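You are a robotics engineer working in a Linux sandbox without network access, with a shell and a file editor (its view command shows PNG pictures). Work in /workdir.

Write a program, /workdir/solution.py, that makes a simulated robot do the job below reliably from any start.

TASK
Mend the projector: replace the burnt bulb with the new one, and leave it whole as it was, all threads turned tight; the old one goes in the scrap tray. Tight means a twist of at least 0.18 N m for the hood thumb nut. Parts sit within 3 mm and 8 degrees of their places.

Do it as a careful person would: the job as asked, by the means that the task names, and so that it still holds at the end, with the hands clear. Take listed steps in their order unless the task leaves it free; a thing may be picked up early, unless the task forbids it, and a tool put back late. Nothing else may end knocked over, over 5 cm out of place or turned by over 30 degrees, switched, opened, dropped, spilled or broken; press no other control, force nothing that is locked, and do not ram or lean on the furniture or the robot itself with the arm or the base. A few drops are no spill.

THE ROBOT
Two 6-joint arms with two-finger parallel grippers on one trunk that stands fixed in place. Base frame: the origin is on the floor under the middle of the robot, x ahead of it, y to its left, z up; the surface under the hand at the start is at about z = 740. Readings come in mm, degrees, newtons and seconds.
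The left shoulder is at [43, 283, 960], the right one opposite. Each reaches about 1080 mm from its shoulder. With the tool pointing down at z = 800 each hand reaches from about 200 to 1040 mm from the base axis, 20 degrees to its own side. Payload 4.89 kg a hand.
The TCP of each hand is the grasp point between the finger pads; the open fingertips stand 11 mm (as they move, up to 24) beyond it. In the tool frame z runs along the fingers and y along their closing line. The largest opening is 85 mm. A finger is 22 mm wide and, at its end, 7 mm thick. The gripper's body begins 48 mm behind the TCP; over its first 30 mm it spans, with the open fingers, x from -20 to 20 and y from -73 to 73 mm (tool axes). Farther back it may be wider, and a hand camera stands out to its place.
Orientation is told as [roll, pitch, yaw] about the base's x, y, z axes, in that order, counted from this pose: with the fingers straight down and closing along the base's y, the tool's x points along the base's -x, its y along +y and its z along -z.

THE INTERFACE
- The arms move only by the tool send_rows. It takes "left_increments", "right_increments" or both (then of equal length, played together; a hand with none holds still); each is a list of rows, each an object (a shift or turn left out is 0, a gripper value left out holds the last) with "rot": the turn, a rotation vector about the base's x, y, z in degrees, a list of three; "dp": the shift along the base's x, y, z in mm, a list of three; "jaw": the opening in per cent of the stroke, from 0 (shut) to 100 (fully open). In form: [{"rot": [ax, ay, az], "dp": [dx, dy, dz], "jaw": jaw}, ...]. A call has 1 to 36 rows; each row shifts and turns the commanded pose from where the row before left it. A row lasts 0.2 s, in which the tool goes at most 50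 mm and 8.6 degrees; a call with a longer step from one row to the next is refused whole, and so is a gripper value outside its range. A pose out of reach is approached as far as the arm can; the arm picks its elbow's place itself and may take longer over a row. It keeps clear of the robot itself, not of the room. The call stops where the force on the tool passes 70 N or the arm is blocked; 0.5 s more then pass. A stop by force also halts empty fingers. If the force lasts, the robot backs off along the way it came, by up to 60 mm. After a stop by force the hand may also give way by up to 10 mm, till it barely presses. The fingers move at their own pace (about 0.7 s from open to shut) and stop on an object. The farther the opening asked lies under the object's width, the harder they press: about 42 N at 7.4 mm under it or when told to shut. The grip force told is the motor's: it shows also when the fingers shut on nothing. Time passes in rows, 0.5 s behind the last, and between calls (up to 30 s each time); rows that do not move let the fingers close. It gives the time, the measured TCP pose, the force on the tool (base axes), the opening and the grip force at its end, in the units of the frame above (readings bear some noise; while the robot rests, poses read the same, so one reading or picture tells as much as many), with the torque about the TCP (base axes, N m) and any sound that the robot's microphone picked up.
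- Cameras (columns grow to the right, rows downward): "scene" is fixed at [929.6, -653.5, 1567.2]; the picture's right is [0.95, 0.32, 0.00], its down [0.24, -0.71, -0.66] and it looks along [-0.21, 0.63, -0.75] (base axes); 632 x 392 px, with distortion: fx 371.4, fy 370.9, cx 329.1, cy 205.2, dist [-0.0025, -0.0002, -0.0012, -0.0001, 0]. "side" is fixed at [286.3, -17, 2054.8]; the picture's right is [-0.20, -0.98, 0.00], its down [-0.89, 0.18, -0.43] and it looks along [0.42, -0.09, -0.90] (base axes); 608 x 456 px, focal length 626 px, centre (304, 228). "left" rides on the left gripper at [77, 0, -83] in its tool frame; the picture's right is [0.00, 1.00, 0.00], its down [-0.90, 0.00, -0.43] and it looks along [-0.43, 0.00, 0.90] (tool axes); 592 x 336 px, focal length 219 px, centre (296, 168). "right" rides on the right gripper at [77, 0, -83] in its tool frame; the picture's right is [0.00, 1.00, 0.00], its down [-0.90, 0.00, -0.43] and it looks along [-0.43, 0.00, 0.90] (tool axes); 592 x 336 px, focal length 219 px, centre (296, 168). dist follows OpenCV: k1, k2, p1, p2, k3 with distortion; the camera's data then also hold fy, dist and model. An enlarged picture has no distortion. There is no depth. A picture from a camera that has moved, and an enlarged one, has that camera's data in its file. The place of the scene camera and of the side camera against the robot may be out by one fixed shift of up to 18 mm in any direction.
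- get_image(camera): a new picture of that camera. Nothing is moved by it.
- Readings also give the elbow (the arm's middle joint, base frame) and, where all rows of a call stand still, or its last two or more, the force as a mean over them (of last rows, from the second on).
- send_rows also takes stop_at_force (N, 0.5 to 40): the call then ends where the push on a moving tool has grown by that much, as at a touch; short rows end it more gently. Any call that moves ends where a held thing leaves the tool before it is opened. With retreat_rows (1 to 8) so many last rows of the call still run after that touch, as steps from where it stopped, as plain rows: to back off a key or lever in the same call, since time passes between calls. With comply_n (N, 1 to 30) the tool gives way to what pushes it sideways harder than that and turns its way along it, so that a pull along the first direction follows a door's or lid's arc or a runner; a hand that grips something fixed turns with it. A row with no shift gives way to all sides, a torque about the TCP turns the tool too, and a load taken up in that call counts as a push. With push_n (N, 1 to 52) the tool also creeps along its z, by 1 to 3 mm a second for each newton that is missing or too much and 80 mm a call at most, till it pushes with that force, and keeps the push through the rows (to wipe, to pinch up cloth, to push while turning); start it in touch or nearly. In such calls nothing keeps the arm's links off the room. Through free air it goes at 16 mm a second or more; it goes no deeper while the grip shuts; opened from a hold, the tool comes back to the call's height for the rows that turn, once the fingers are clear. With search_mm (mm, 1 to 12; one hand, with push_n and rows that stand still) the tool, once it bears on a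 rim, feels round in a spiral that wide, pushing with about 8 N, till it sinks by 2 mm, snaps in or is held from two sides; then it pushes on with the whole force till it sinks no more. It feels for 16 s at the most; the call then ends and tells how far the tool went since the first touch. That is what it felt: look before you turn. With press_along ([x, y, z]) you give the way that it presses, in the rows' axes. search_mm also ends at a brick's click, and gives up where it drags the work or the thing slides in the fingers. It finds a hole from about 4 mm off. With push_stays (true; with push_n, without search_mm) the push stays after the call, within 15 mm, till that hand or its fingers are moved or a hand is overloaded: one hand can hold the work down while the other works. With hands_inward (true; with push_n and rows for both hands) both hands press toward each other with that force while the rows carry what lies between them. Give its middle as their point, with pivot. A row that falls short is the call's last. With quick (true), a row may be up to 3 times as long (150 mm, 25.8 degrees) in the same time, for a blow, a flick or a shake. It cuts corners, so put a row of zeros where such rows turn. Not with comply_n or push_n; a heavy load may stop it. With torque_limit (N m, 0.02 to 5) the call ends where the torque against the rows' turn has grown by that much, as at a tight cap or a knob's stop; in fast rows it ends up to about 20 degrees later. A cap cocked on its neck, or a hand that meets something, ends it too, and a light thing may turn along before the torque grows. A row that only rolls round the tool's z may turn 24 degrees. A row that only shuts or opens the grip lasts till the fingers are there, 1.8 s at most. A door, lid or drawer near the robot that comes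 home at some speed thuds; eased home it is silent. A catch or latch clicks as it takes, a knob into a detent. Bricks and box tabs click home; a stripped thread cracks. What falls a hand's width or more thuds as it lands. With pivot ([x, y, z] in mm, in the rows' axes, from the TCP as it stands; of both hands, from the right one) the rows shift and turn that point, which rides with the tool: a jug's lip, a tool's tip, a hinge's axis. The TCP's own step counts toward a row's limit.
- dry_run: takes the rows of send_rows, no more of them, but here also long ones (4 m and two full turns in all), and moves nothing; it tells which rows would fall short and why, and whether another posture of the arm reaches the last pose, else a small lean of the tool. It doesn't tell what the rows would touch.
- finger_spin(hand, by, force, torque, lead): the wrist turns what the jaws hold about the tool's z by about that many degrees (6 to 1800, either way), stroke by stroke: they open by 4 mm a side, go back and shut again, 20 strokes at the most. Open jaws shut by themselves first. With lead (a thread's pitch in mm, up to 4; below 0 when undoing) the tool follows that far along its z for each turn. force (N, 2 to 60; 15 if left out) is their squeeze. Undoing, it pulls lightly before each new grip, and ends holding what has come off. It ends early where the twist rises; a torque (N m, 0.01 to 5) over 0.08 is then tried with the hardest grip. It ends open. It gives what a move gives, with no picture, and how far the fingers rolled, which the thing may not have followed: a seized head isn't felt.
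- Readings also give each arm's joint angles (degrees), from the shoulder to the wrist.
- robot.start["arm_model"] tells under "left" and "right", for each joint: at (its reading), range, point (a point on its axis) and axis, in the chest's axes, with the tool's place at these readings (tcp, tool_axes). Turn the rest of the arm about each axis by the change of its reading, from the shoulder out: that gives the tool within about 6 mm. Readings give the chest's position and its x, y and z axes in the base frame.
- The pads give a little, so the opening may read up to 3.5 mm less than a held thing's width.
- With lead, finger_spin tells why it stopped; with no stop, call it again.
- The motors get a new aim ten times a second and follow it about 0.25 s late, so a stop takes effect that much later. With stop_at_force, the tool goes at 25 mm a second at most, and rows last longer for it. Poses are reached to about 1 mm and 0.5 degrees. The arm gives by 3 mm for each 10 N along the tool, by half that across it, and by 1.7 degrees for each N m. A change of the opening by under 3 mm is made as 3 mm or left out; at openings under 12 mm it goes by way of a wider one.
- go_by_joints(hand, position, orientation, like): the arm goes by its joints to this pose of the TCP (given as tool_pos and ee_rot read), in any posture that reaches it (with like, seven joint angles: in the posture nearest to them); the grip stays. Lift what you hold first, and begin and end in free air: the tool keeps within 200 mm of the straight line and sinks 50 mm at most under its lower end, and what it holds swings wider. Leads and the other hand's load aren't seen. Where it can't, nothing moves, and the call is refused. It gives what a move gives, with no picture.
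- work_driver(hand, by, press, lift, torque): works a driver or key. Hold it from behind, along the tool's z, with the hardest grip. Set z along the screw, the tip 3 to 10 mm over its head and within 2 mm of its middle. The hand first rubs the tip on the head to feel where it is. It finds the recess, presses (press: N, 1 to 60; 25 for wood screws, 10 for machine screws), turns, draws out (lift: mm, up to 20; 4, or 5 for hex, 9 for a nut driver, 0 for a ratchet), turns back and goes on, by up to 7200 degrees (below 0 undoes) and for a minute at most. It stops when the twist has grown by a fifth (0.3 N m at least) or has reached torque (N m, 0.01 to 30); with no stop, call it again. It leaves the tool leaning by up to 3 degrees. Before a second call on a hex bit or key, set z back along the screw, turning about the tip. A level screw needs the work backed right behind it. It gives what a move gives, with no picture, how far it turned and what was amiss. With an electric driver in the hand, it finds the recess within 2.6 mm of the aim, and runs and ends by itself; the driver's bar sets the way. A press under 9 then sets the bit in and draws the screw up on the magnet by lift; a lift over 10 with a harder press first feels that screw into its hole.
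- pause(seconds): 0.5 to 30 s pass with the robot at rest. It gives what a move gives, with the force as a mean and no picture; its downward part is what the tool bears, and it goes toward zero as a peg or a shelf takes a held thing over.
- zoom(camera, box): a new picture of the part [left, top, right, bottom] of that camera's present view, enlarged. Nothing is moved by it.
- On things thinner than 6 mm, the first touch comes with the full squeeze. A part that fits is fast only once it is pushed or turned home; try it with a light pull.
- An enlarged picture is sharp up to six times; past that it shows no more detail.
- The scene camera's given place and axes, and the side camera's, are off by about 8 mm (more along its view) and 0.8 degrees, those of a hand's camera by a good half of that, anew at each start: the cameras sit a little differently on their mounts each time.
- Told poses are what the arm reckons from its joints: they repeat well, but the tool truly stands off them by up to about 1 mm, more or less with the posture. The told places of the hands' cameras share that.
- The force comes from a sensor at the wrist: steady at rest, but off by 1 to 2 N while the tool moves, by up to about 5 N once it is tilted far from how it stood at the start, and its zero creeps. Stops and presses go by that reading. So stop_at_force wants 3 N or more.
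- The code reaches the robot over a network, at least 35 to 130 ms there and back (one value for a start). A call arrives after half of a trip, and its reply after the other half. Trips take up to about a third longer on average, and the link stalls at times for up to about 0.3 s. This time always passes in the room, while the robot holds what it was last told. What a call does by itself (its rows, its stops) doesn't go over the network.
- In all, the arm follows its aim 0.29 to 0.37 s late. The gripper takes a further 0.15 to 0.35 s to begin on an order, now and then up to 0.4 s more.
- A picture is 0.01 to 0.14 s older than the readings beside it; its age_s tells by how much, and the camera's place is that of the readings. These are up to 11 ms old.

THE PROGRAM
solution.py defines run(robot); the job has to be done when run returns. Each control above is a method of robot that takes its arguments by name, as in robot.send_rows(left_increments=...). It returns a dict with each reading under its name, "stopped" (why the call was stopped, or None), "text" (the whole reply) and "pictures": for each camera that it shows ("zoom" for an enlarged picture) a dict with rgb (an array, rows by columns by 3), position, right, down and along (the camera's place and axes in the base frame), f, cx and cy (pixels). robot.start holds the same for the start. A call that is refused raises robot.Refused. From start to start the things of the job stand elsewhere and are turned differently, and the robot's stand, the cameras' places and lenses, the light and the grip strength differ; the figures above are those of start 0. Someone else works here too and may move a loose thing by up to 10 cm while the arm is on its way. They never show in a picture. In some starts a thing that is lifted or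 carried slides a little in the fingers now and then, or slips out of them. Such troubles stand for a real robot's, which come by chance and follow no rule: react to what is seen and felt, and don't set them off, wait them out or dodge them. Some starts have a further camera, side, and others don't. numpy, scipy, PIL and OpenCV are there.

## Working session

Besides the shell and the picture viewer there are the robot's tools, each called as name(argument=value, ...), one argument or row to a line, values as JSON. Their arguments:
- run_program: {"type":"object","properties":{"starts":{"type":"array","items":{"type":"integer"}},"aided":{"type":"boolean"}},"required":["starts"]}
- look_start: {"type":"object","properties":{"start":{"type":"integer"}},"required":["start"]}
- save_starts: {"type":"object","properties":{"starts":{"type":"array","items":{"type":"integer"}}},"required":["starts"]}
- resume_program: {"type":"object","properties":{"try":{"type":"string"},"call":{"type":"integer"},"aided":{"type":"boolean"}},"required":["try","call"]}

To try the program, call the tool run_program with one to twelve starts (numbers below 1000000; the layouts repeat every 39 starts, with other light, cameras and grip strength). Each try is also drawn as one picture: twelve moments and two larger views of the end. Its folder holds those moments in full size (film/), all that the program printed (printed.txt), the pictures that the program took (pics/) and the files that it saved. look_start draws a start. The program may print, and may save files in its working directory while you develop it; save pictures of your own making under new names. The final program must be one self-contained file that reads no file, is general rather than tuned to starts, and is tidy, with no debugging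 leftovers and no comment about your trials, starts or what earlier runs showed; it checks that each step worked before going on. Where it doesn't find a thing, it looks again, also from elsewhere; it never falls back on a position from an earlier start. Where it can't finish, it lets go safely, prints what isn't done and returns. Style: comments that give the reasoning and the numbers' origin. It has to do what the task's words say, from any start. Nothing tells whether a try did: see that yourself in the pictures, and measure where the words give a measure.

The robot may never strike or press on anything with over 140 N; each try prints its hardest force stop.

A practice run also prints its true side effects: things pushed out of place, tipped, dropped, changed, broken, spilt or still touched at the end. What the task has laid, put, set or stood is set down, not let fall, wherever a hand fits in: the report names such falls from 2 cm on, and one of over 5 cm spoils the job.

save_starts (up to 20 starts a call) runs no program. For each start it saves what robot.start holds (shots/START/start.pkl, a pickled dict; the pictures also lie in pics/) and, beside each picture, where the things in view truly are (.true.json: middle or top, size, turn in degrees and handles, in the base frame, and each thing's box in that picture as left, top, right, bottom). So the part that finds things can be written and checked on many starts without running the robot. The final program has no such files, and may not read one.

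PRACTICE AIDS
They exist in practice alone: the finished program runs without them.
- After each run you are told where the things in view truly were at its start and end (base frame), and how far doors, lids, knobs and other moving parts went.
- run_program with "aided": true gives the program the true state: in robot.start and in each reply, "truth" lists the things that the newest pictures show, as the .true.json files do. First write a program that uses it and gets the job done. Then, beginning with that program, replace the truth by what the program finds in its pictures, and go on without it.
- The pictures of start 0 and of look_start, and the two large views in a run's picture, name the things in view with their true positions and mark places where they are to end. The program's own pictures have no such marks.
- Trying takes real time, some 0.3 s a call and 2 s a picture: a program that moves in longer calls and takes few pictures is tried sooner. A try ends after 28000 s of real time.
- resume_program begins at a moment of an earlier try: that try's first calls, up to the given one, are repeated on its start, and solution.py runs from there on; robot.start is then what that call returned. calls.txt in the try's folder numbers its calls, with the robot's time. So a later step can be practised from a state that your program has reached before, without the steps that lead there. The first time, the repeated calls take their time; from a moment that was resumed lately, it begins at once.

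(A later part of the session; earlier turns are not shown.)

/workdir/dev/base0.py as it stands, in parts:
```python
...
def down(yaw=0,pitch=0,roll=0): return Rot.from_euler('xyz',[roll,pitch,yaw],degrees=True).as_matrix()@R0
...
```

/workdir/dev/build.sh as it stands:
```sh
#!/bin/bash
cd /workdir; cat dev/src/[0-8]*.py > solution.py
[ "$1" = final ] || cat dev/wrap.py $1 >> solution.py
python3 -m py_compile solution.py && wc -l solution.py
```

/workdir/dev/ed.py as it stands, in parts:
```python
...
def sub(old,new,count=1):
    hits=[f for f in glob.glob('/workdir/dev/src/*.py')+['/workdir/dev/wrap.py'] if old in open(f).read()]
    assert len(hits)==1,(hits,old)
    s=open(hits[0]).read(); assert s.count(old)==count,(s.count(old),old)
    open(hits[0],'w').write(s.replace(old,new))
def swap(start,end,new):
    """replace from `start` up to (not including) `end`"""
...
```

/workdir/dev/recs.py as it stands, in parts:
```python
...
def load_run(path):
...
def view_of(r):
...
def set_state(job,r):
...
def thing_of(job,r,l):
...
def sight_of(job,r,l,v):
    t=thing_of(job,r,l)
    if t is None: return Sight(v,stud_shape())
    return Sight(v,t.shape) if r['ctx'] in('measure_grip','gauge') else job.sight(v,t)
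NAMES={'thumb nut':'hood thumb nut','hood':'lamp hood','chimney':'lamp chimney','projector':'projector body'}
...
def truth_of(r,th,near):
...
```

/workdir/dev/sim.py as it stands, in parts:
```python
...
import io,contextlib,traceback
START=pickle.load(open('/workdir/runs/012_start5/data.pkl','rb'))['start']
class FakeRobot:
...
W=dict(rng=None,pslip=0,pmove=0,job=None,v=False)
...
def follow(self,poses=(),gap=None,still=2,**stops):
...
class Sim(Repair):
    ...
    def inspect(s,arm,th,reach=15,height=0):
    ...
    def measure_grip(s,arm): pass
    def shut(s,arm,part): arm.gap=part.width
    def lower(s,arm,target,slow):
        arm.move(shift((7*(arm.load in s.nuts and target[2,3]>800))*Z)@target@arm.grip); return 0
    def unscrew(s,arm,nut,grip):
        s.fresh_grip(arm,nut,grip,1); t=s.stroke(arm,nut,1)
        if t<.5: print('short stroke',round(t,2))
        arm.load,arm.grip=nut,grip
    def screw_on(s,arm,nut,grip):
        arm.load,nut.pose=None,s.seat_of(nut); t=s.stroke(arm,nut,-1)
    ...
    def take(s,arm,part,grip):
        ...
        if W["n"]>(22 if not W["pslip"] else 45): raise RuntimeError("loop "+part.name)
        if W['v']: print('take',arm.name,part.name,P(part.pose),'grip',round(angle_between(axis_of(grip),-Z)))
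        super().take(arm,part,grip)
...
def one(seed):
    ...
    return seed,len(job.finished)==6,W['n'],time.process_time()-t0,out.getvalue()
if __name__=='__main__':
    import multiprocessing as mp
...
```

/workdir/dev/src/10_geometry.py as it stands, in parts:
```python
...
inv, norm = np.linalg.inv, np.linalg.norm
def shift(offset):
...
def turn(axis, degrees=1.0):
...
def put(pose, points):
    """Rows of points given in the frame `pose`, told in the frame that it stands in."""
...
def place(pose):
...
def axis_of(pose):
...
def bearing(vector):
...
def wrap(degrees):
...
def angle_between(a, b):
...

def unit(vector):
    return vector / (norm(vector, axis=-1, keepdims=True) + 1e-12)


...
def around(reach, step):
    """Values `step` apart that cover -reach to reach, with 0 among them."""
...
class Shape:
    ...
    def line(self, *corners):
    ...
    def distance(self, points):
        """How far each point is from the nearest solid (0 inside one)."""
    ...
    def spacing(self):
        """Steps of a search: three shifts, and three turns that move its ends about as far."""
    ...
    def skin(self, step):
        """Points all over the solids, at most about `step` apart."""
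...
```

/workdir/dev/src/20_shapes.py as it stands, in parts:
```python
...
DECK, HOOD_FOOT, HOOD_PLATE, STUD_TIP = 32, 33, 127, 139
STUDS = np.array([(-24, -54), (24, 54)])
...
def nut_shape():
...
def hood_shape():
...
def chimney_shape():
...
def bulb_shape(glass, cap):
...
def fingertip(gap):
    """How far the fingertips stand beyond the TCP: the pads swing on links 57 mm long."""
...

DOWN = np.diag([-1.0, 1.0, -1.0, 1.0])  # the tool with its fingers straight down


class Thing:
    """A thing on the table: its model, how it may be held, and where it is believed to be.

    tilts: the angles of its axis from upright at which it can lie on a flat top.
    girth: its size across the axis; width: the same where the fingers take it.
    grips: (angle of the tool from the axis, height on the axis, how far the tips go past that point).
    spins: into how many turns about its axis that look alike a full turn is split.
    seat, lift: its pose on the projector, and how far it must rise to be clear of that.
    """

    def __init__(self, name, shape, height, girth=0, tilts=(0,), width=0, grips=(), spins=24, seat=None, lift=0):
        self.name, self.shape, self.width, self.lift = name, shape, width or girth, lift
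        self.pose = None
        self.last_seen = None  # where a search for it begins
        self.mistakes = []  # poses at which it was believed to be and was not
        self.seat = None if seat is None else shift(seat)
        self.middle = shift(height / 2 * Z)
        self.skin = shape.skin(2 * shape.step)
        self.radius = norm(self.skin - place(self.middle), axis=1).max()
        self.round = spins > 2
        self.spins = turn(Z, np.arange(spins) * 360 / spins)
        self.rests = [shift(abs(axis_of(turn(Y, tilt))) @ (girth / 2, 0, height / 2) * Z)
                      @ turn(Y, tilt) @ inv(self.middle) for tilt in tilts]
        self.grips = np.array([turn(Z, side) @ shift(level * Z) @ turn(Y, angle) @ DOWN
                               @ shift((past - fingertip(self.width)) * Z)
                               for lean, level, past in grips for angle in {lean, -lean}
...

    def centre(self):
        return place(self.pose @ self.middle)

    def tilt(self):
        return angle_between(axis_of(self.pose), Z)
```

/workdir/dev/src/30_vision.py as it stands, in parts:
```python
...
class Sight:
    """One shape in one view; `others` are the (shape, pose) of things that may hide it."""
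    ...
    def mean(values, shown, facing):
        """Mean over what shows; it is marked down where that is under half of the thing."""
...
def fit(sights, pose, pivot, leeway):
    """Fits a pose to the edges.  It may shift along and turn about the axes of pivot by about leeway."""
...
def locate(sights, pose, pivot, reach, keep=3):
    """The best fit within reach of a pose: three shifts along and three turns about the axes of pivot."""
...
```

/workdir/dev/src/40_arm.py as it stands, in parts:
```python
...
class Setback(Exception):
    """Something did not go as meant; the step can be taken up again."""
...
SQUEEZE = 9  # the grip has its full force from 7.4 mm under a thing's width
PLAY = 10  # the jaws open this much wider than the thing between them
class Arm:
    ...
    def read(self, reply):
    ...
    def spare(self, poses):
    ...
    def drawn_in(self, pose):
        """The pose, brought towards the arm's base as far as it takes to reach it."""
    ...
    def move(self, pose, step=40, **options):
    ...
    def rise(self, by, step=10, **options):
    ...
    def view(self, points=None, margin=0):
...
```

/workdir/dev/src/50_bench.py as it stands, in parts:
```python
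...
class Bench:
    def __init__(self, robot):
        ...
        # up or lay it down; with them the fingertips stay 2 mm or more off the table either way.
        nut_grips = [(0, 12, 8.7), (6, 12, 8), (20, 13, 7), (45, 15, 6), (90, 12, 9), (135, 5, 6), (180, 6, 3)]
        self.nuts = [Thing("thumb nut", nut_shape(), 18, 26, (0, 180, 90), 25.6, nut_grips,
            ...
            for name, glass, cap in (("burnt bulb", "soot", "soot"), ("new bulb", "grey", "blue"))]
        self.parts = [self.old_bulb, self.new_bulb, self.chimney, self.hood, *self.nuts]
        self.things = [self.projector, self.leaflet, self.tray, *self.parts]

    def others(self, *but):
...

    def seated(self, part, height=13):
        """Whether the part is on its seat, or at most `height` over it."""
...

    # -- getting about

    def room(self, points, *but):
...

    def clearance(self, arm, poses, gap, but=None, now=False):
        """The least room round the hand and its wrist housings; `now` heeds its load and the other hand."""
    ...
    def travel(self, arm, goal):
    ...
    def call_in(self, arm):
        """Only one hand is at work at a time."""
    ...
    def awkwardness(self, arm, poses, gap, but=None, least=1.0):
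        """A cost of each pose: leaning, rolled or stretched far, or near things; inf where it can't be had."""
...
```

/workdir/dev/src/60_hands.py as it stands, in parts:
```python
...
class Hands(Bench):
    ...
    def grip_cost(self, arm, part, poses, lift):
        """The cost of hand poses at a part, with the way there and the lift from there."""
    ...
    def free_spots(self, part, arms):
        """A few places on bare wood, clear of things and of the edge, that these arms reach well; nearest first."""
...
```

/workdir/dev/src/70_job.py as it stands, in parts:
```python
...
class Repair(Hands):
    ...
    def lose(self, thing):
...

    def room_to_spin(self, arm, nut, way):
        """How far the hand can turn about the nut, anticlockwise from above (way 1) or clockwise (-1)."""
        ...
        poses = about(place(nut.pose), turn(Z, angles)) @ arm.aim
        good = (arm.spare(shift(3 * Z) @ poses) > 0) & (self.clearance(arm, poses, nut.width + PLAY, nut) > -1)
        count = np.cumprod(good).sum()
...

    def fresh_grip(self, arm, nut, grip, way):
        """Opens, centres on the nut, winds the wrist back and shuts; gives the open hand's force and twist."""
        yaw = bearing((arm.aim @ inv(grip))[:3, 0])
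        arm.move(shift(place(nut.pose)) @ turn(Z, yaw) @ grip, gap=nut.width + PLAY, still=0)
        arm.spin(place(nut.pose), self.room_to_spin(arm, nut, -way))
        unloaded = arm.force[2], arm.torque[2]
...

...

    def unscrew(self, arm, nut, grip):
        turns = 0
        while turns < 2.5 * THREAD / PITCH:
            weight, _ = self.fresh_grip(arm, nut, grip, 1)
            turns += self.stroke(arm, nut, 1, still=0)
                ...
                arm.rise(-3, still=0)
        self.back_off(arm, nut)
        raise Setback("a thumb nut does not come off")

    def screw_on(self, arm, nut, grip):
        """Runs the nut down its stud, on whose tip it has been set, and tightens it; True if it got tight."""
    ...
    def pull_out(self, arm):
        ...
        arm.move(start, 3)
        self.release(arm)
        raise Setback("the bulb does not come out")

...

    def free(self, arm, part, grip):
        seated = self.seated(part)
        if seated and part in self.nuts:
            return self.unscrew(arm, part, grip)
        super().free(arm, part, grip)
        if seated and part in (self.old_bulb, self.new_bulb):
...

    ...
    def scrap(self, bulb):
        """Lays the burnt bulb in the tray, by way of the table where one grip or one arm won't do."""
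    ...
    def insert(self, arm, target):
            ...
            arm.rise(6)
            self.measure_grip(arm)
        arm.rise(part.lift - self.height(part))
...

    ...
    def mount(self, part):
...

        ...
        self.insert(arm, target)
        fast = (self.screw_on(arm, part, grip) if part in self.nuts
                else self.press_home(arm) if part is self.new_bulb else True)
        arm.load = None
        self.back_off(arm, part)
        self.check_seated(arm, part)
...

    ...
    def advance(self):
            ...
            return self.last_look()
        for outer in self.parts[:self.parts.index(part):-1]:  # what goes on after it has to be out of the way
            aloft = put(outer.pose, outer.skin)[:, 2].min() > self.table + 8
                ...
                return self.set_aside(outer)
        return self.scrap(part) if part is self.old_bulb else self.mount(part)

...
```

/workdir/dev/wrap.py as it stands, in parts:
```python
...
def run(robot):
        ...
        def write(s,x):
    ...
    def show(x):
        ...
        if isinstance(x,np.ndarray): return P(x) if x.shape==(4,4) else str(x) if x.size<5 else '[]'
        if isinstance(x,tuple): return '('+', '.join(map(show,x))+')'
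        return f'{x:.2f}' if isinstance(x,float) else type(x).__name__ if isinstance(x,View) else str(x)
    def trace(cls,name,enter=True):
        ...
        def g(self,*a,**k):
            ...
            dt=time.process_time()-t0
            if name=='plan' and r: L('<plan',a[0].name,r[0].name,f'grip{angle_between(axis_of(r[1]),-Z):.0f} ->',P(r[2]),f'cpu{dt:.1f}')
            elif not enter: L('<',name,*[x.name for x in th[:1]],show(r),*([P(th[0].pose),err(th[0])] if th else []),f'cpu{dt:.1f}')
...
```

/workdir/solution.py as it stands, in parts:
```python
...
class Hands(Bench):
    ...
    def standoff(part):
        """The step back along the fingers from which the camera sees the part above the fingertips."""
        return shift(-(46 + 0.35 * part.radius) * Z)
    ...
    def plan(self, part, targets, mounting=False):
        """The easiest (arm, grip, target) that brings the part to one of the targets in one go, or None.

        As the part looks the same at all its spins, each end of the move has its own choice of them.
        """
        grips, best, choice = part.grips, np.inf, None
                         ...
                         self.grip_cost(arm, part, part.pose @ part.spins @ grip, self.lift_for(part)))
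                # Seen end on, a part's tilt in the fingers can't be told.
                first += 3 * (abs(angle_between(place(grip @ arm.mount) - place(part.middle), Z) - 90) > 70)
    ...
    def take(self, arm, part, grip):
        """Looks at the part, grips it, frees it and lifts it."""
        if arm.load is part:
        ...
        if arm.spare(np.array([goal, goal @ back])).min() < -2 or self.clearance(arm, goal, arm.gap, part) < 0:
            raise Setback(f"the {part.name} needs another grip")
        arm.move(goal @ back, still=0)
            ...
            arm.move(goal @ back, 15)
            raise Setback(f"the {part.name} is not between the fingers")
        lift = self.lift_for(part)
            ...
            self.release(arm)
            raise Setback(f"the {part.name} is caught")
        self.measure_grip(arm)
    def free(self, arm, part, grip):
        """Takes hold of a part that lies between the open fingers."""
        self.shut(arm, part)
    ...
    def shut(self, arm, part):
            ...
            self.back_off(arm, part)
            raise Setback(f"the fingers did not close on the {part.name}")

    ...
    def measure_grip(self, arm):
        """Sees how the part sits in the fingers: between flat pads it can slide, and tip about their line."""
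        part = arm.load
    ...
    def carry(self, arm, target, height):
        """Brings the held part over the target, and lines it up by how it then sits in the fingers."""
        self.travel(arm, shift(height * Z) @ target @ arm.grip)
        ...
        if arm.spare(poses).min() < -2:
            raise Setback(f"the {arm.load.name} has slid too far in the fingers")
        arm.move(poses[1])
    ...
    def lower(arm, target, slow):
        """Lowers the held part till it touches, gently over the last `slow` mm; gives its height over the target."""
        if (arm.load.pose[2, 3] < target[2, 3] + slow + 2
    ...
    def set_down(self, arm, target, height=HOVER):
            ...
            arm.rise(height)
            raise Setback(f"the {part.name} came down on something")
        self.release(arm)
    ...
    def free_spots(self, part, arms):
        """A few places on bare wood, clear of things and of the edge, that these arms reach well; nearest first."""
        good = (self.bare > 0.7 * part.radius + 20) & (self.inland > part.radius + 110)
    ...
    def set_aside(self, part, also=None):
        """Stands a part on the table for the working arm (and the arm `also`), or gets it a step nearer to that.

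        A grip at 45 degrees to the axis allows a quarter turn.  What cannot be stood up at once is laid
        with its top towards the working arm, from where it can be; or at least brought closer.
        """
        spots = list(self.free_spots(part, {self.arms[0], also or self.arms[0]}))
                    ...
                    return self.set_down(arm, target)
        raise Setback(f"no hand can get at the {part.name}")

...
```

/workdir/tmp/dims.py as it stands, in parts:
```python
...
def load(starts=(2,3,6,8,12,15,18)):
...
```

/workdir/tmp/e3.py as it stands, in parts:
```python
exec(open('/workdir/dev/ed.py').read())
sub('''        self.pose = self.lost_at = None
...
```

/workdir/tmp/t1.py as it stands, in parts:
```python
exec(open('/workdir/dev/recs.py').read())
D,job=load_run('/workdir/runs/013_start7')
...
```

```bash
cd /workdir; export OMP_NUM_THREADS=1; python3 dev/sim.py 155 156 v | tail -32 | head -16; cat > tmp/s146.py <<'E'
import sys; sys.argv=['x']; __name__='m'
exec(open('/workdir/dev/sim.py').read())
r=one(146); j=W['job']; p=j.new_bulb
print([s[:2] for s in j.free_spots(p,{j.arms[0]})])
for arm in j.arms:
    for g in p.grips:
        poses=p.pose@p.spins@g; lean=angle_between(axis_of(poses),-Z); sp=arm.spare(poses); cl=j.clearance(arm,poses,35,p); c=j.grip_cost(arm,p,poses,20)
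        k=(lean<63)
        if k.any(): print(arm.name,round(angle_between(axis_of(g),-Z)),[(round(a),round(b),round(c_),round(d,1)) for a,b,c_,d in zip(lean[k],sp[k],cl[k],c[k].tolist())])
E
python3 tmp/s146.py | cut -c1-200
```

```text
  set_down [ 588. -159.  752.] tilt90 b147
take left new bulb [ 588. -159.  752.] tilt90 b147 grip 90
  set_down [ 588. -159.  752.] tilt90 b147
take left new bulb [ 588. -159.  752.] tilt90 b147 grip 90
  set_down [ 588. -159.  752.] tilt90 b147
take left new bulb [ 588. -159.  752.] tilt90 b147 grip 90
  set_down [ 588. -159.  752.] tilt90 b147
take left new bulb [ 588. -159.  752.] tilt90 b147 grip 90
  set_down [ 588. -159.  752.] tilt90 b147
take left new bulb [ 588. -159.  752.] tilt90 b147 grip 90
  set_down [ 588. -159.  752.] tilt90 b147
take left new bulb [ 588. -159.  752.] tilt90 b147 grip 90
  set_down [ 588. -159.  752.] tilt90 b147
take left new bulb [ 588. -159.  752.] tilt90 b147 grip 90
  set_down [ 588. -159.  752.] tilt90 b147
take left new bulb [ 588. -159.  752.] tilt90 b147 grip 90
[array([710., -10.]), array([710.,  70.]), array([660., -60.]), array([650.,  30.]), array([640., 100.]), array([600., -20.])]
left 30 [(60, -100, -8, inf), (61, 177, -13, inf), (61, -100, -9, inf)]
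left 30 [(61, 157, -29, inf), (60, 170, -29, inf), (61, 177, -29, inf)]
left 45 [(45, -100, 1, inf), (47, -100, -10, inf), (52, 175, -15, inf), (60, 168, -50, inf), (60, 99, -10, inf), (52, -100, -7, inf), (47, -100, -2, inf)]
left 45 [(60, 99, -10, inf), (52, 125, -7, inf), (47, 146, -2, inf), (45, 162, 1, inf), (47, 173, -10, inf), (52, 175, -15, inf), (60, 168, -50, inf)]
left 60 [(30, -100, 0, inf), (33, -100, -6, inf), (41, 149, -13, inf), (52, 147, -28, inf), (52, -100, -10, inf), (41, -100, -7, inf), (33, -100, -2, inf)]
left 60 [(52, 67, -10, inf), (41, 90, -7, inf), (33, 111, -2, inf), (30, 129, 0, inf), (33, 142, -6, inf), (41, 149, -13, inf), (52, 147, -28, inf)]
left 90 [(60, -80, -16, inf), (45, -52, -11, inf), (30, -28, -7, inf), (15, -6, -2, inf), (0, 13, -14, inf), (15, 28, -21, inf), (30, 38, -24, inf), (45, 42, -42, inf), (60, -100, -46, inf)]
left 90 [(0, -100, -14, inf), (15, -100, -21, inf), (30, -100, -24, inf), (45, -100, -42, inf), (60, -100, -46, inf), (60, -80, -16, inf), (45, -52, -11, inf), (30, -28, -7, inf), (15, -100, -2, inf)]
left 120 [(52, -191, -13, inf), (41, -166, -13, inf), (33, -145, -2, inf), (30, -129, 1, inf), (33, -117, -10, inf), (41, -112, -11, inf), (52, -115, -22, inf)]
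left 120 [(30, -100, 1, inf), (33, -100, -10, inf), (41, -112, -11, inf), (52, -115, -21, inf), (52, -191, -13, inf), (41, -166, -13, inf), (33, -145, -2, inf)]
left 135 [(45, -100, -2, inf), (47, -100, -2, inf), (52, -186, -14, inf), (60, -190, -19, inf), (60, -249, -21, inf), (52, -228, -12, inf), (47, -211, -8, inf)]
left 135 [(60, -249, -21, inf), (52, -228, -12, inf), (47, -211, -8, inf), (45, -197, 3, inf), (47, -189, -2, inf), (52, -186, -14, inf), (60, -190, -19, inf)]
right 30 [(60, 127, -8, inf), (61, 106, -13, inf), (61, 145, -7, inf)]
right 30 [(61, 145, -29, inf), (60, 127, -29, inf), (61, 106, -29, inf)]
right 45 [(45, 130, 1, inf), (47, 100, -10, inf), (52, 69, -15, inf), (60, -100, -26, inf), (60, 180, -10, inf), (52, 174, -7, inf), (47, 156, -2, inf)]
right 45 [(60, 180, -10, inf), (52, 174, -7, inf), (47, 156, -2, inf), (45, 130, 1, inf), (47, 100, -10, inf), (52, 69, -15, inf), (60, -100, -17, inf)]
right 60 [(30, 107, 0, inf), (33, 69, -6, inf), (41, 30, -13, inf), (52, -8, -21, inf), (52, 178, -10, inf), (41, 167, -7, inf), (33, 142, -2, inf)]
right 60 [(52, 178, -10, inf), (41, 167, -7, inf), (33, 142, -2, inf), (30, 107, 0, inf), (33, 69, -6, inf), (41, 30, -13, inf), (52, -8, -21, inf)]
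right 90 [(60, 124, -16, inf), (45, 119, -11, inf), (30, 96, -7, inf), (15, 61, -2, inf), (0, 19, -14, inf), (15, -28, -21, inf), (30, -76, -24, inf), (45, -125, -42, inf), (60, -174, -46, inf)]
right 90 [(0, 19, -14, inf), (15, -28, -21, inf), (30, -76, -24, inf), (45, -125, -42, inf), (60, -174, -46, inf), (60, 124, -16, inf), (45, 119, -11, inf), (30, 96, -7, inf), (15, 61, -2, inf)]
right 120 [(52, -7, -13, inf), (41, -29, -13, inf), (33, -59, -2, inf), (30, -96, 1, inf), (33, -137, -10, inf), (41, -179, -11, inf), (52, -222, -22, inf)]
right 120 [(30, -96, 1, inf), (33, -137, -10, inf), (41, -179, -11, inf), (52, -222, -21, inf), (52, -100, -13, inf), (41, -100, -13, inf), (33, -59, -2, inf)]
right 135 [(45, -155, -2, inf), (47, -188, -2, inf), (52, -222, -14, inf), (60, -257, -19, inf), (60, -90, -21, inf), (52, -100, -12, inf), (47, -100, -8, inf)]
right 135 [(60, -90, -21, inf), (52, -103, -12, inf), (47, -126, -8, inf), (45, -155, 3, inf), (47, -188, -2, inf), (52, -222, -14, inf), (60, -257, -19, inf)]
```

```bash
cd /workdir; cat > tmp/e4.py <<'E'
exec(open('/workdir/dev/ed.py').read())
swap("class Thing:","    def centre(self):",'''class Thing:
    """A thing on the table: its model, the ways in which it can lie, and where it is believed to be.

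    girth: its size across the axis.
    tilts: the angles of its axis from upright at which it can lie on a flat top.
    spins: into how many turns about its axis that look alike a full turn is split.
    seat, lift: its pose on the projector, and how far it must rise to be clear of that.
    """

    def __init__(self, name, shape, height, girth=0, tilts=(0,), spins=24, grips=(), seat=None, lift=0):
        self.name, self.shape, self.grips, self.lift = name, shape, grips, lift
        self.seat = None if seat is None else shift(seat)
        self.middle = shift(height / 2 * Z)
        self.skin = shape.skin(2 * shape.step)
        self.radius = norm(self.skin - place(self.middle), axis=1).max()
        self.round = spins > 2
        self.spins = turn(Z, np.arange(spins) * 360 / spins)
        self.rests = [shift(abs(axis_of(turn(Y, tilt))) @ (girth / 2, 0, height / 2) * Z)
                      @ turn(Y, tilt) @ inv(self.middle) for tilt in tilts]
        self.pose = None
        self.last_seen = None  # where a search for it begins
        self.mistakes = []  # poses at which it was believed to be and was not
        self.stopovers = []  # places where it was laid down only to be gripped anew

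''')
sub('''DOWN = np.diag([-1.0, 1.0, -1.0, 1.0])  # the tool with its fingers straight down
''','''DOWN = np.diag([-1.0, 1.0, -1.0, 1.0])  # the tool with its fingers straight down
Grip = collections.namedtuple("Grip", "tool width")  # the tool's pose in the thing's frame; the size between the pads


def grips_across(width, *ways, sides=(0,)):
    """Grips from (the tool's angle to the axis, height on the axis, how far the tips go past that point)."""
    return [Grip(turn(Z, side) @ shift(level * Z) @ turn(Y, angle) @ DOWN @ shift((past - fingertip(width)) * Z), width)
            for lean, level, past in ways for angle in {lean, -lean} for side in sides]


def grips_along(length, past):
    """Grips on the two ends, for a thing that has rolled up against something."""
    return [Grip(shift(length / 2 * Z) @ turn(X, angle) @ shift((past - fingertip(length)) * Z), length)
            for angle in (90, -90)]
''')
swap("        nut_grips = [","        self.parts = [",'''        grips = grips_across(25.6, (0, 12, 8.7), (6, 12, 8), (20, 13, 7), (45, 15, 6), (90, 12, 9), (135, 9, 5),
                             (180, 12, 3))
        self.nuts = [Thing("thumb nut", nut_shape(), 18, 26, (0, 180, 90), grips=grips,
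                           seat=(*stud, HOOD_PLATE), lift=24) for stud in STUDS]
        grips = grips_across(36, (0, 104, 7), (7, 104, 6.5), (14, 104, 6), (45, 108, 7), sides=(0, 90))
        self.hood = Thing("hood", hood_shape(), 115, 94, (0, 90), spins=2, grips=grips,
                          seat=HOOD_FOOT * Z, lift=STUD_TIP - HOOD_FOOT + 13)
        grips = grips_across(43.4, (0, 70, 12), (8, 70, 12), (16, 70, 12), (45, 55, 14), (60, 50, 14), (90, 45, 14),
                             (135, 25, 14), (180, 10, 12))
        self.chimney = Thing("chimney", chimney_shape(), 80, 43.4, (0, 90, 180), grips=grips, seat=DECK * Z, lift=80)
        grips = grips_across(25, (0, 48, 12), (8, 48, 12), (16, 48, 12), (30, 40, 3.5), (45, 38, 4.5), (60, 36, 6),
                             (90, 34, 9.5), (120, 34, 6), (135, 34, 4.5)) + grips_along(68, 8)
        self.old_bulb, self.new_bulb = [
            Thing(name, bulb_shape(glass, cap), 68, 25, (90, 0), grips=grips, seat=DECK * Z, lift=24)
            for name, glass, cap in (("burnt bulb", "soot", "soot"), ("new bulb", "grey", "blue"))]
''')
E
python3 tmp/e4.py; grep -n 'width\|\.grip\b\|grip' dev/src/40_arm.py dev/src/50_bench.py | grep -v grips | cut -c1-160
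```

```text
dev/src/40_arm.py:14:SQUEEZE = 9  # the grip has its full force from 7.4 mm under a thing's width
dev/src/40_arm.py:25:        self.load = self.grip = None  # the thing held, and the tool's pose in that thing's frame
dev/src/40_arm.py:106:            self.load.pose = self.pose @ inv(self.grip)
dev/src/40_arm.py:108:        if self.load and ("left the tool" in self.stopped or self.gap < self.load.width - SQUEEZE + 2):
dev/src/50_bench.py:64:        balls = gripper_balls(gap)
dev/src/50_bench.py:66:            balls = np.vstack([balls, np.pad(put(inv(arm.grip), arm.load.skin), ((0, 0), (0, 1)))])
```

```bash
cd /workdir; cat > tmp/e5.py <<'E'
exec(open('/workdir/dev/ed.py').read())
sub("(90, 12, 9), (135, 9, 5),","(90, 12, 9), (135, 5, 6),")
sub('''        self.load = self.grip = None  # the thing held, and the tool's pose in that thing's frame
''','''        self.grip = None  # the grip that is meant
        self.load = self.hold = None  # the thing held, and the tool's true pose in that thing's frame
''')
sub("self.load.pose = self.pose @ inv(self.grip)","self.load.pose = self.pose @ inv(self.hold)")
sub("self.gap < self.load.width - SQUEEZE + 2","self.gap < self.grip.width - SQUEEZE + 2")
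sub("put(inv(arm.grip), arm.load.skin)","put(inv(arm.hold), arm.load.skin)")
E
python3 tmp/e5.py
cat > dev/src/60_hands.py <<'E'


# ------------------------------------------------------------------------------
# Taking a part up and setting it down.
# ------------------------------------------------------------------------------

HOVER = 20  # a part is carried this high over the table
TOUCH = 3.5  # N; the force reading is off by up to 2 N while the tool moves


class Hands(Bench):
    @staticmethod
    def standoff(part):
        """The step back along the fingers from which the camera sees the part above the fingertips."""
        return shift(-(46 + 0.35 * part.radius) * Z)

    def grip_cost(self, arm, part, poses, grip, lift):
        """The cost of gripping a part in each of these poses, with the way there and the lift from there."""
        poses, gap, back = poses @ grip.tool, grip.width + PLAY, self.standoff(part)
        cost = self.awkwardness(arm, poses, gap, part) + gap / 20
        for nearby in (poses @ back, poses @ shift(place(back) / 3), shift(lift * Z) @ poses):
            good = np.isfinite(cost)
            cost[good] += 0.2 * self.awkwardness(arm, nearby[good], gap, part) if good.any() else 0
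        return cost

    def lift_for(self, part):
        return part.lift if self.seated(part) else HOVER

    def plan(self, part, targets, mounting=False):
        """The easiest (arm, grip, target) that brings the part to one of the targets in one go, or None.

        As the part looks the same at all its spins, each end of the move has its own choice of them.
        """
        options = [(arm, Grip(arm.hold, arm.grip.width)) for arm in self.arms if arm.load is part]
        if mounting or self.seated(part):
            options = options or [(self.arms[0], grip) for grip in part.grips if tilt_of(grip.tool @ DOWN) < 17]
        targets, best, choice = np.vstack(targets[:, None] @ part.spins), np.inf, None
        for arm, grip in options or [(arm, grip) for arm in self.arms for grip in part.grips]:
            first = (np.zeros(1) if arm.load is part else
                     self.grip_cost(arm, part, part.pose @ part.spins, grip, self.lift_for(part)))
            # Seen end on, a part's tilt in the fingers can't be told.
            first += 3 * (abs(angle_between(place(grip.tool @ arm.mount) - place(part.middle), Z) - 90) > 70)
            if first.min() < best:
                total = first.min() + self.grip_cost(arm, part, targets, grip, part.lift if mounting else HOVER)
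                if total.min() < best:
                    best, spin = total.min(), part.spins[first.argmin()]
                    choice = arm, Grip(spin @ grip.tool, grip.width), targets[total.argmin()] @ inv(spin)
        return choice

    def take(self, arm, part, grip):
        """Looks at the part, grips it, frees it and lifts it."""
        if arm.load is part:
            return
        arm.grip, back = grip, self.standoff(part)
        self.call_in(arm)
        self.travel(arm, part.pose @ grip.tool @ back)
        arm.follow(gap=grip.width + PLAY)
        if not self.inspect(arm, part):
            raise self.lose(part)
        goal, centre = part.pose @ grip.tool, part.centre()
        if arm.spare(np.array([goal, goal @ back])).min() < -2 or self.clearance(arm, goal, arm.gap, part) < 0:
            raise Setback(f"the {part.name} needs another grip")
        arm.move(goal @ back, still=0)
        if arm.move(goal, 5, stop_at_force=5):
            arm.rise(1)
        # It may have been moved even now, so it is looked at once more between the open fingers.
        if (norm(place(arm.pose) - place(goal)) > 3 or not self.inspect(arm, part, 4)
                or norm(part.centre() - centre) > 2.5):
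            arm.move(goal @ back, 15)
            raise Setback(f"the {part.name} is not between the fingers")
        lift = self.lift_for(part)
        top = arm.aim[2, 3] + lift
        self.free(arm, part)
        if arm.rise(top - arm.aim[2, 3], 5, stop_at_force=15):
            arm.rise(-lift, 3, stop_at_force=20)
            self.release(arm, part)
            raise Setback(f"the {part.name} is caught")
        self.measure_hold(arm)

    def free(self, arm, part):
        """Takes hold of a part that lies between the open fingers."""
        self.shut(arm, part)
        arm.load, arm.hold = part, inv(part.pose) @ arm.pose

    def shut(self, arm, part):
        arm.follow(gap=arm.grip.width - SQUEEZE)
        if not -4 < arm.gap - arm.grip.width < 2.5:  # the pads give by up to 3.5 mm
            self.release(arm, part)
            raise Setback(f"the fingers did not close on the {part.name}")

    def release(self, arm, part):
        arm.load = None
        arm.follow(gap=arm.grip.width + PLAY)
        arm.move(arm.drawn_in(arm.aim @ self.standoff(part)), 12)

    def measure_hold(self, arm):
        """Sees how the part sits in the fingers: between flat pads it can slide, and tip about their line."""
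        part = arm.load
        sights = [Sight(arm.view(put(part.pose, part.skin), 10), part.shape)]
        pads = arm.pose @ shift((fingertip(arm.gap) - 8) * Z)
        found = locate(sights, part.pose, pads, (6, 1.4, 9, 0, 0, 0))
        if found.edges < 0.7:
            tipped = locate(sights, part.pose, pads, (9, 1.4, 12, 1, 20, 1), keep=5)
            found = tipped if tipped.edges > found.edges + 0.2 else found
        if found.edges > 0.5:
            part.pose, arm.hold = found.pose, inv(found.pose) @ arm.pose

    def carry(self, arm, target, height):
        """Brings the held part over the target, and lines it up by how it then sits in the fingers."""
        self.travel(arm, shift(height * Z) @ target @ arm.hold)
        self.measure_hold(arm)
        poses = shift(np.outer((0, height), Z)) @ target @ arm.hold
        if arm.spare(poses).min() < -2:
            raise Setback(f"the {arm.load.name} has slid too far in the fingers")
        arm.move(poses[1])

    @staticmethod
    def lower(arm, target, slow):
        """Lowers the held part till it touches, gently over the last `slow` mm; gives its height over the target."""
        if (arm.load.pose[2, 3] < target[2, 3] + slow + 2
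                or not arm.move(shift(slow * Z) @ target @ arm.hold, 4, stop_at_force=TOUCH + 1)):
            arm.move(shift(-5 * Z) @ target @ arm.hold, 1.2, stop_at_force=TOUCH)
        return arm.load.pose[2, 3] - target[2, 3]

    def set_down(self, arm, target, height=HOVER):
        part = arm.load
        self.carry(arm, target, height)
        if self.lower(arm, target, 8) > 7:
            arm.rise(height)
            raise Setback(f"the {part.name} came down on something")
        self.release(arm, part)
        part.pose = target
        if not self.inspect(arm, part):
            raise self.lose(part)

    def free_spots(self, part, arms):
        """A few places on bare wood, clear of things and of the edge, that these arms reach well; nearest first."""
        good = (self.bare > 0.7 * part.radius + 20) & (self.inland > part.radius + 110)
        for arm in arms:
            good &= abs(norm((self.cells - arm.base)[:, :2], axis=1) - 610) < 170
        for shape, pose in self.others(part):
            good &= shape.distance(put(inv(pose), self.cells + 20 * Z)) > part.radius + 75
        spots = list(part.stopovers)  # these have not led on
        for spot in sorted(self.cells[good], key=lambda spot, centre=part.centre(): norm(spot - centre)):
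            if len(spots) < len(part.stopovers) + 6 and all(norm(spot - other) > 70 for other in spots):
                spots.append(spot)
        return spots[len(part.stopovers):]

    def set_aside(self, part, also=None):
        """Stands a part on the table for the working arm (and the arm `also`), or gets it a step nearer to that.

        A grip at 45 degrees to the axis allows a quarter turn.  What cannot be stood up at once is laid
        with its top towards the working arm, from where it can be; or at least brought closer.
        """
        spots = self.free_spots(part, {self.arms[0], also or self.arms[0]})
        for rest in sorted(part.rests, key=tilt_of):
            for spot in spots:
                spread = 30 if abs(rest[2, 2]) < 0.5 else 0 if part.round else 90
                yaws = around(spread, 15) + bearing(self.arms[0].base - spot)
                plan = self.plan(part, shift(spot) @ turn(Z, yaws) @ rest)
                if plan:
                    arm, grip, target = plan
                    self.take(arm, part, grip)
                    part.stopovers += [spot] * bool(also or tilt_of(rest) > 45)
                    return self.set_down(arm, target)
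        raise Setback(f"no hand can get at the {part.name}")
E
cat > tmp/e6.py <<'E'
exec(open('/workdir/dev/ed.py').read())
f='/workdir/dev/src/70_job.py'; s=open(f).read()
s=s.replace('arm.grip','arm.hold').replace('measure_grip','measure_hold').replace('nut.width','arm.grip.width')
s=s.replace('(self, arm, nut, grip, way)','(self, arm, nut, way)').replace('(arm, nut, grip, ','(arm, nut, ').replace('(self, arm, nut, grip)','(self, arm, nut)')
s=s.replace('inv(grip)','inv(arm.grip.tool)').replace('turn(Z, yaw) @ grip','turn(Z, yaw) @ arm.grip.tool')
s=s.replace('free(self, arm, part, grip)','free(self, arm, part)').replace('unscrew(arm, part, grip)','unscrew(arm, part)').replace('free(arm, part, grip)','free(arm, part)').replace('screw_on(arm, part, grip)','screw_on(arm, part)')
s=s.replace('        arm.load = None\n        self.back_off','        self.back_off').replace('self.back_off','self.release').replace('self.release(arm)','self.release(arm, arm.load)')
open(f,'w').write(s)
sub('''def unit(vector):''','''def tilt_of(pose):
    return angle_between(axis_of(pose), Z)


def unit(vector):''')
sub('''
    def tilt(self):
        return angle_between(axis_of(self.pose), Z)
''','')
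import re
for f in glob.glob('/workdir/dev/src/*.py'):
    s=open(f).read(); s=re.sub(r'(\w+)\.tilt\(\)',r'tilt_of(\1.pose)',s); open(f,'w').write(s)
swap("        for outer in self.parts[:self.parts.index(part):-1]:","        return self.scrap(part) if",'''        for other in reversed(self.parts):
            # What goes on after the part has to be off the projector, as long as the part has business there.
            in_the_way = (self.parts.index(other) > self.parts.index(part) and self.aloft(other)
                          and (part is not self.old_bulb or self.aloft(part))
                          and not (part in self.nuts and self.seated(other)))
            if in_the_way or other is not part and any(arm.load is other for arm in self.arms):
                self.finished.discard(other)
                return self.set_aside(other)
''')
sub('''    # -- getting about
''','''    def aloft(self, part):
        return put(part.pose, part.skin)[:, 2].min() > self.table + 8

    # -- getting about
''')
f='/workdir/dev/wrap.py'; s=open(f).read().replace('measure_grip','measure_hold').replace("axis_of(r[1])","axis_of(r[1].tool)").replace("        if isinstance(x,tuple)","        if isinstance(x,Grip): return f'grip{tilt_of(x.tool@DOWN):.0f}w{x.width:.0f}'\n        if isinstance(x,tuple)"); open(f,'w').write(s)
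f='/workdir/dev/recs.py'; s=open(f).read().replace("('measure_grip','gauge')","('measure_grip','measure_hold','gauge')"); open(f,'w').write(s)
f='/workdir/dev/sim.py'; s=open(f).read().replace('self.grip','self.hold').replace('measure_grip','measure_hold').replace('target@arm.grip','target@arm.hold').replace('arm.gap=part.width','arm.gap=arm.grip.width')
s=s.replace('unscrew(s,arm,nut,grip)','unscrew(s,arm,nut)').replace('(arm,nut,grip,1)','(arm,nut,1)').replace('arm.load,arm.grip=nut,grip','arm.load,arm.hold=nut,arm.grip.tool').replace('screw_on(s,arm,nut,grip)','screw_on(s,arm,nut)').replace('axis_of(grip),-Z)))','axis_of(grip.tool),-Z)),grip.width)')
open(f,'w').write(s)
E
python3 tmp/e6.py; dev/build.sh final; export OMP_NUM_THREADS=1; python3 dev/sim.py 146 147; python3 dev/sim.py 155 156;  time python3 dev/sim.py 0 100 0.1 0.05
```

```text
1623 solution.py
ok 1 of 1 takes [0 0 0 1] cpu 3.5
ok 1 of 1 takes [0 0 0 0 1] cpu 4.8
3 ok 13 880 52 tray [ 799. -347.] bulb [ 849. -221.] 141 | REACH -4 ['take', 'take', 'rise', 'move'] | short stroke 0.46 | short stroke 0.47
11 FAIL 19 730 52 tray [ 781. -352.] bulb [ 638. -214.] -76 |                                                                                                            ^^^^^^ | AttributeError: 'Thing' object has no attribute 'true'
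13 FAIL 5 880 252 tray [ 758. -199.] bulb [795. -59.] -80 | ack: the chimney slipped to [772. 248. 740.] tilt0 b-159. | the burnt bulb slipped to [957. 308. 752.] tilt90 b-33. | no hand can get at the burnt bulb.
25 FAIL 10 830 52 tray [ 895. -296.] bulb [ 714. -132.] 68 | ck: the burnt bulb slipped to [ 667. -141.  752.] tilt90 b-67. | the new bulb slipped to [916.  70. 752.] tilt90 b73. | no hand can get at the new bulb.
33 FAIL 6 880 152 tray [ 841. -229.] bulb [ 896. -116.] -24 | the burnt bulb slipped to [ 932. -200.  752.] tilt90 b153. | no hand can get at the burnt bulb.
43 FAIL 12 830 202 tray [ 841. -158.] bulb [704. -41.] 162 | where it was. | moved new bulb [ 522. -116.  740.] tilt0 b15 | the new bulb slipped to [938. 181. 752.] tilt90 b-117. | no hand can get at the new bulb.
52 FAIL 4 880 202 tray [ 831. -273.] bulb [684. -99.] -19 | the hood slipped to [748. 294. 740.] tilt0 b165. | no hand can get at the burnt bulb.
53 ok 24 880 102 tray [ 904. -330.] bulb [698.  32.] 135 | the right hand has no free way.
59 FAIL 8 880 152 tray [ 947. -189.] bulb [ 736. -187.] 125 | etback: the chimney slipped to [793. 221. 740.] tilt0 b1. | the new bulb slipped to [1021.  166.  752.] tilt90 b-176. | no hand can get at the new bulb.
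68 FAIL 19 780 152 tray [ 824. -268.] bulb [634.  54.] -19 | chimney is not where it was. | moved scrap tray [ 733. -232.  740.] tilt0 b57 | the burnt bulb is not where it was. | no hand can get at the burnt bulb.
87 FAIL 5 830 152 tray [ 797. -202.] bulb [654. 104.] -106 | ack: the chimney slipped to [913. 178. 762.] tilt90 b-72. | the burnt bulb slipped to [761. 281. 752.] tilt90 b-34. | no hand can get at the burnt bulb.
93 FAIL 7 880 252 tray [862. -82.] bulb [734. -75.] -24 |  b-75. | moved scrap tray [ 888. -121.  740.] tilt0 b-165 | the burnt bulb slipped to [865.   2. 752.] tilt90 b-51. | no hand can get at the burnt bulb.
97 FAIL 12 730 202 tray [ 729. -239.] bulb [552. -64.] -113 | | the new bulb slipped to [618. 142. 752.] tilt90 b-67. | the chimney slipped to [626. 242. 762.] tilt90 b80. | no hand can get at the chimney.
98 FAIL 16 780 252 tray [ 704. -127.] bulb [595. -48.] 142 | the chimney slipped to [667. 265. 740.] tilt0 b3. | the thumb nut slipped to [867. 284. 758.] tilt180 b106. | no hand can get at the thumb nut.
ok 88 of 100 takes [ 1  0 15 21 21  7 10  5  5  6  1  0  0  0  2] cpu 4.1
real	3m32.130s
user	6m49.198s
sys	0m0.813s
```

```bash
cd /workdir; cat > dev/regress.py <<'E'
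"""regress.py glob [every]: re-run recorded locate calls from jittered starts"""
exec(open('/workdir/dev/recs.py').read())
import multiprocessing as mp
def one(p):
    D,job=load_run(p); rng=np.random.default_rng(1); out=[]
    for r in D['rec']:
        if not r['loc'] or r['no']>560: continue
        l=r['loc'][0]; set_state(job,r); t=thing_of(job,r,l); ref=l['found'][0]
        if t is not None and t in job.parts:
            tr=truth_of(r,t,place(ref))
            if tr is None or norm(place(ref@t.middle)-tr['centre'])>4 or abs(tilt_of(ref)-tr['tilt'])>5: continue
        v=view_of(r); s=sight_of(job,r,l,v); res=[]
        for k in range(3):
            j=rng.uniform(-1,1,6)*np.minimum(np.array(l['reach'])*.5,s.shape.spacing())
            M=l['pivot']@shift(j[:3])@turn(j[3:])@inv(l['pivot'])
            f=locate([s],M@l['pose'],M@l['pivot'],l['reach']); res.append((place(f.pose@(t.middle if t else np.eye(4))),f.edges,f.colours))
        P=np.array([x[0] for x in res])
        out.append((p.split('/')[-1].replace('start',''),r['no'],r['ctx'],t.name if t else 'stud',norm(np.ptp(P,axis=0)),[x[1] for x in res],[x[2] for x in res]))
    return out
if __name__=='__main__':
    R=sum(mp.Pool(2).map(one,sorted(glob.glob('/workdir/runs/'+sys.argv[1])),1),[]); pickle.dump(R,open('/workdir/tmp/regress.pkl','wb'))
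    for key in sorted({(r[3],r[2]) for r in R}):
        S=[r for r in R if (r[3],r[2])==key]; e=np.array([r[5] for r in S]); c=np.array([r[6] for r in S]); d=np.array([r[4] for r in S]); w=S[e.min(1).argmin()]; u=S[d.argmax()]
        print(f'{key[0]:11s}{key[1][:7]:8s}n{len(S):3d} e',np.percentile(e,[0,5,50]),'c',np.percentile(c,[0,5]),'spread',np.percentile(d,[50,90,100]),f'{w[0]}:{w[1]} {u[0]}:{u[1]}')
E
export OMP_NUM_THREADS=1; time python3 dev/regress.py '013_*'
```

```text
burnt bulb inspect n 72 e [0.54 0.62 0.82] c [0.52 0.58] spread [0.03 0.76 6.12] 013_17:312 013_3:246
burnt bulb measure n 42 e [0.49 0.62 0.92] c [0.59 0.66] spread [0.04 3.75 8.17] 013_17:252 013_3:249
chimney    inspect n 65 e [0.76 0.81 0.93] c [0.86 0.92] spread [0.   0.62 3.42] 013_4:174 013_17:486
chimney    measure n 38 e [0.56 0.77 0.96] c [0.94 0.95] spread [ 0.02  5.53 15.03] 013_10:180 013_10:180
hood       inspect n 79 e [0.27 0.55 0.89] c [0.99 1.  ] spread [ 0.    0.83 15.69] 013_17:493 013_6:45
hood       measure n 38 e [0.69 0.72 0.85] c [1. 1.] spread [0.   0.01 0.02] 013_4:161 013_4:367
leaflet    inspect n 12 e [0.82 0.84 0.95] c [0.82 0.82] spread [ 3.26 21.68 54.98] 013_17:37 013_9:37
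new bulb   inspect n104 e [0.58 0.76 0.89] c [0.61 0.73] spread [ 0.01  0.1  12.36] 013_7:333 013_7:333
new bulb   measure n 48 e [0.53 0.7  0.88] c [0.63 0.68] spread [0.25 4.12 6.64] 013_4:303 013_1:264
projector  inspect n 74 e [0.63 0.69 0.83] c [0.92 0.97] spread [0.01 0.08 0.32] 013_11:36 013_1:277
scrap tray inspect n 34 e [0.72 0.74 0.87] c [0.81 0.91] spread [1.07 3.64 5.15] 013_7:40 013_11:38
stud       gauge   n 82 e [0.9  0.95 1.  ] c [0.87 0.94] spread [0.   0.   0.34] 013_7:483 013_9:471
thumb nut  gauge   n 37 e [0.6  0.76 0.98] c [0.67 0.67] spread [0.05 0.97 1.31] 013_7:530 013_7:530
thumb nut  inspect n123 e [0.44 0.68 0.97] c [0.67 0.68] spread [0.09 1.12 7.32] 013_13:53 013_7:484
thumb nut  measure n 76 e [0.76 0.95 0.98] c [0.86 0.93] spread [0.04 1.16 3.43] 013_17:91 013_17:91
real	5m10.095s
user	9m35.917s
sys	0m3.142s
```

```bash
cd /workdir; python3 - <<'E'
import pickle,numpy as np
np.set_printoptions(precision=2,suppress=True)
R=pickle.load(open('tmp/regress.pkl','rb'))
for r in sorted(R,key=lambda r:(r[3],r[2],-r[4])):
    if r[3] not in('leaflet','scrap tray') and (r[4]>2.5 or min(r[5])<.56): print(f'{r[0]}:{r[1]}',r[2][:4],r[3],round(r[4],1),np.array(r[5]))
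E
```

```text
013_3:246 insp burnt bulb 6.1 [0.7  0.74 0.62]
013_17:312 insp burnt bulb 0.8 [0.61 0.54 0.66]
013_3:249 meas burnt bulb 8.2 [0.79 0.6  0.75]
013_3:213 meas burnt bulb 7.0 [0.78 0.51 0.66]
013_2:233 meas burnt bulb 4.6 [0.78 0.94 0.94]
013_17:285 meas burnt bulb 4.5 [0.86 0.72 0.52]
013_17:291 meas burnt bulb 3.8 [0.62 0.62 0.8 ]
013_3:255 meas burnt bulb 3.4 [0.81 0.7  0.85]
013_17:252 meas burnt bulb 3.2 [0.54 0.49 0.49]
013_9:231 meas burnt bulb 3.0 [0.85 0.85 0.64]
013_17:486 insp chimney 3.4 [0.86 0.87 0.91]
013_1:335 insp chimney 2.8 [0.95 0.97 0.79]
013_10:180 meas chimney 15.0 [0.95 0.82 0.56]
013_7:383 meas chimney 6.1 [0.96 0.71 0.96]
013_4:183 meas chimney 5.8 [0.93 0.68 0.93]
013_2:345 meas chimney 5.7 [0.77 0.98 0.98]
013_2:184 meas chimney 5.5 [0.8  0.98 0.98]
013_4:340 meas chimney 4.2 [0.77 0.74 0.76]
013_6:45 insp hood 15.7 [0.9  0.9  0.55]
013_4:45 insp hood 3.9 [0.92 0.53 0.92]
013_3:45 insp hood 3.8 [0.9  0.9  0.51]
013_3:398 insp hood 2.7 [0.43 0.81 0.87]
013_17:158 insp hood 1.9 [0.57 0.55 0.5 ]
013_7:157 insp hood 1.6 [0.85 0.86 0.51]
013_17:493 insp hood 1.4 [0.87 0.27 0.88]
013_11:165 insp hood 1.0 [0.79 0.8  0.44]
013_0:384 insp hood 0.8 [0.92 0.5  0.91]
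013_2:158 insp hood 0.8 [0.82 0.75 0.5 ]
013_3:158 insp hood 0.6 [0.85 0.73 0.55]
013_1:158 insp hood 0.6 [0.73 0.77 0.52]
013_9:164 insp hood 0.6 [0.85 0.85 0.56]
013_9:395 insp hood 0.5 [0.82 0.81 0.54]
013_7:333 insp new bulb 12.4 [0.58 0.91 0.91]
013_3:363 insp new bulb 11.7 [0.93 0.93 0.69]
013_1:264 meas new bulb 6.6 [0.58 0.87 0.87]
013_3:310 meas new bulb 6.6 [0.88 0.62 0.77]
013_9:285 meas new bulb 5.2 [0.88 0.56 0.76]
013_4:303 meas new bulb 5.0 [0.53 0.92 0.9 ]
013_1:289 meas new bulb 4.3 [0.94 0.74 0.64]
013_7:351 meas new bulb 4.1 [0.72 0.87 0.87]
013_7:313 meas new bulb 3.9 [0.71 0.92 0.92]
013_7:278 meas new bulb 2.7 [0.91 0.77 0.91]
013_7:484 insp thumb nut 7.3 [0.98 0.85 0.85]
013_1:418 insp thumb nut 7.3 [0.79 0.99 0.98]
013_13:53 insp thumb nut 1.7 [0.7  0.44 0.65]
013_4:53 insp thumb nut 1.1 [0.96 0.94 0.53]
013_17:91 meas thumb nut 3.4 [1.   1.   0.76]
013_2:399 meas thumb nut 2.7 [0.98 0.98 0.77]
```

```bash
cd /workdir; cat > tmp/hard.py <<'E'
exec(open('/workdir/dev/recs.py').read())
import os,multiprocessing as mp
R=pickle.load(open('/workdir/tmp/regress.pkl','rb'))
H=[(r[0],r[1]) for r in R if r[3] not in('leaflet','scrap tray') and (max(r[5])-min(r[5])>.15)]
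items=[]
for run in sorted({h[0] for h in H}):
    D,job=load_run('/workdir/runs/'+run.replace('_','_start'))
    for r in D['rec']:
        if (run,r['no']) in H:
            l=r['loc'][0]; set_state(job,r); items.append((f"{run}:{r['no']}",sight_of(job,r,l,view_of(r)),l))
def merit(f): return f.edges+.5*f.colours
def v0(*a): return locate(*a)
def hop(n,scale,stop=.92):
    def f(sights,pose,pivot,reach):
        found=locate(sights,pose,pivot,reach); rng=np.random.default_rng(0); start=inv(pivot)@pose
        for j in rng.normal(size=(n,6))*np.minimum(reach,sights[0].shape.spacing())*scale:
            if found.edges>stop: break
            p=found.pose@inv(start)@shift(j[:3])@turn(j[3:]); found=max(found,fit(sights,p@start,p,reach),key=merit)
        return found
    return f
def again(n):
    def f(sights,pose,pivot,reach):
        found=locate(sights,pose,pivot,reach); rng=np.random.default_rng(0); start=inv(pivot)@pose
        for j in rng.uniform(-.5,.5,size=(n,6))*np.minimum(reach,sights[0].shape.spacing()):
            if found.edges>.92: break
            p=pivot@shift(j[:3])@turn(j[3:]); found=max(found,locate(sights,p@start,p,reach),key=merit)
        return found
    return f
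V={'base':v0,'keep8':lambda *a:locate(*a,keep=8),'hop12 .3':hop(12,.3),'hop12 .6':hop(12,.6),'hop24 .4':hop(24,.4),'again2':again(2)}
if len(sys.argv)>1: exec(open(sys.argv[1]).read())
def one(name):
    rng=np.random.default_rng(5); out=[]; t=time.process_time()
    for n,s,l in items:
        row=[]
        for k in range(3):
            j=rng.uniform(-1,1,6)*np.minimum(np.array(l['reach'])*.5,s.shape.spacing()); M=l['pivot']@shift(j[:3])@turn(j[3:])@inv(l['pivot'])
            row.append(V[name]([s],M@l['pose'],M@l['pivot'],l['reach']).edges)
        out.append(row)
    return np.array(out),(time.process_time()-t)/len(items)/3
res=mp.Pool(2).map(one,list(V),1); best=np.max([r[0].max(1) for r in res],0)[:,None]
print(len(items))
for n,(e,t) in zip(V,res): print(n,'mean',e.mean().round(3),'miss>.1',(e<best-.1).mean().round(3),'miss>.2',(e<best-.2).mean().round(3),'t',round(t,2))
E
export OMP_NUM_THREADS=1; time python3 tmp/hard.py
```

```text
68
base mean 0.85 miss>.1 0.245 miss>.2 0.147 t 0.2
keep8 mean 0.85 miss>.1 0.245 miss>.2 0.147 t 0.26
hop12 .3 mean 0.911 miss>.1 0.02 miss>.2 0.01 t 0.25
hop12 .6 mean 0.898 miss>.1 0.059 miss>.2 0.02 t 0.26
hop24 .4 mean 0.914 miss>.1 0.005 miss>.2 0.0 t 0.31
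again2 mean 0.897 miss>.1 0.064 miss>.2 0.034 t 0.47
real	3m29.274s
user	5m42.240s
sys	0m18.288s
```

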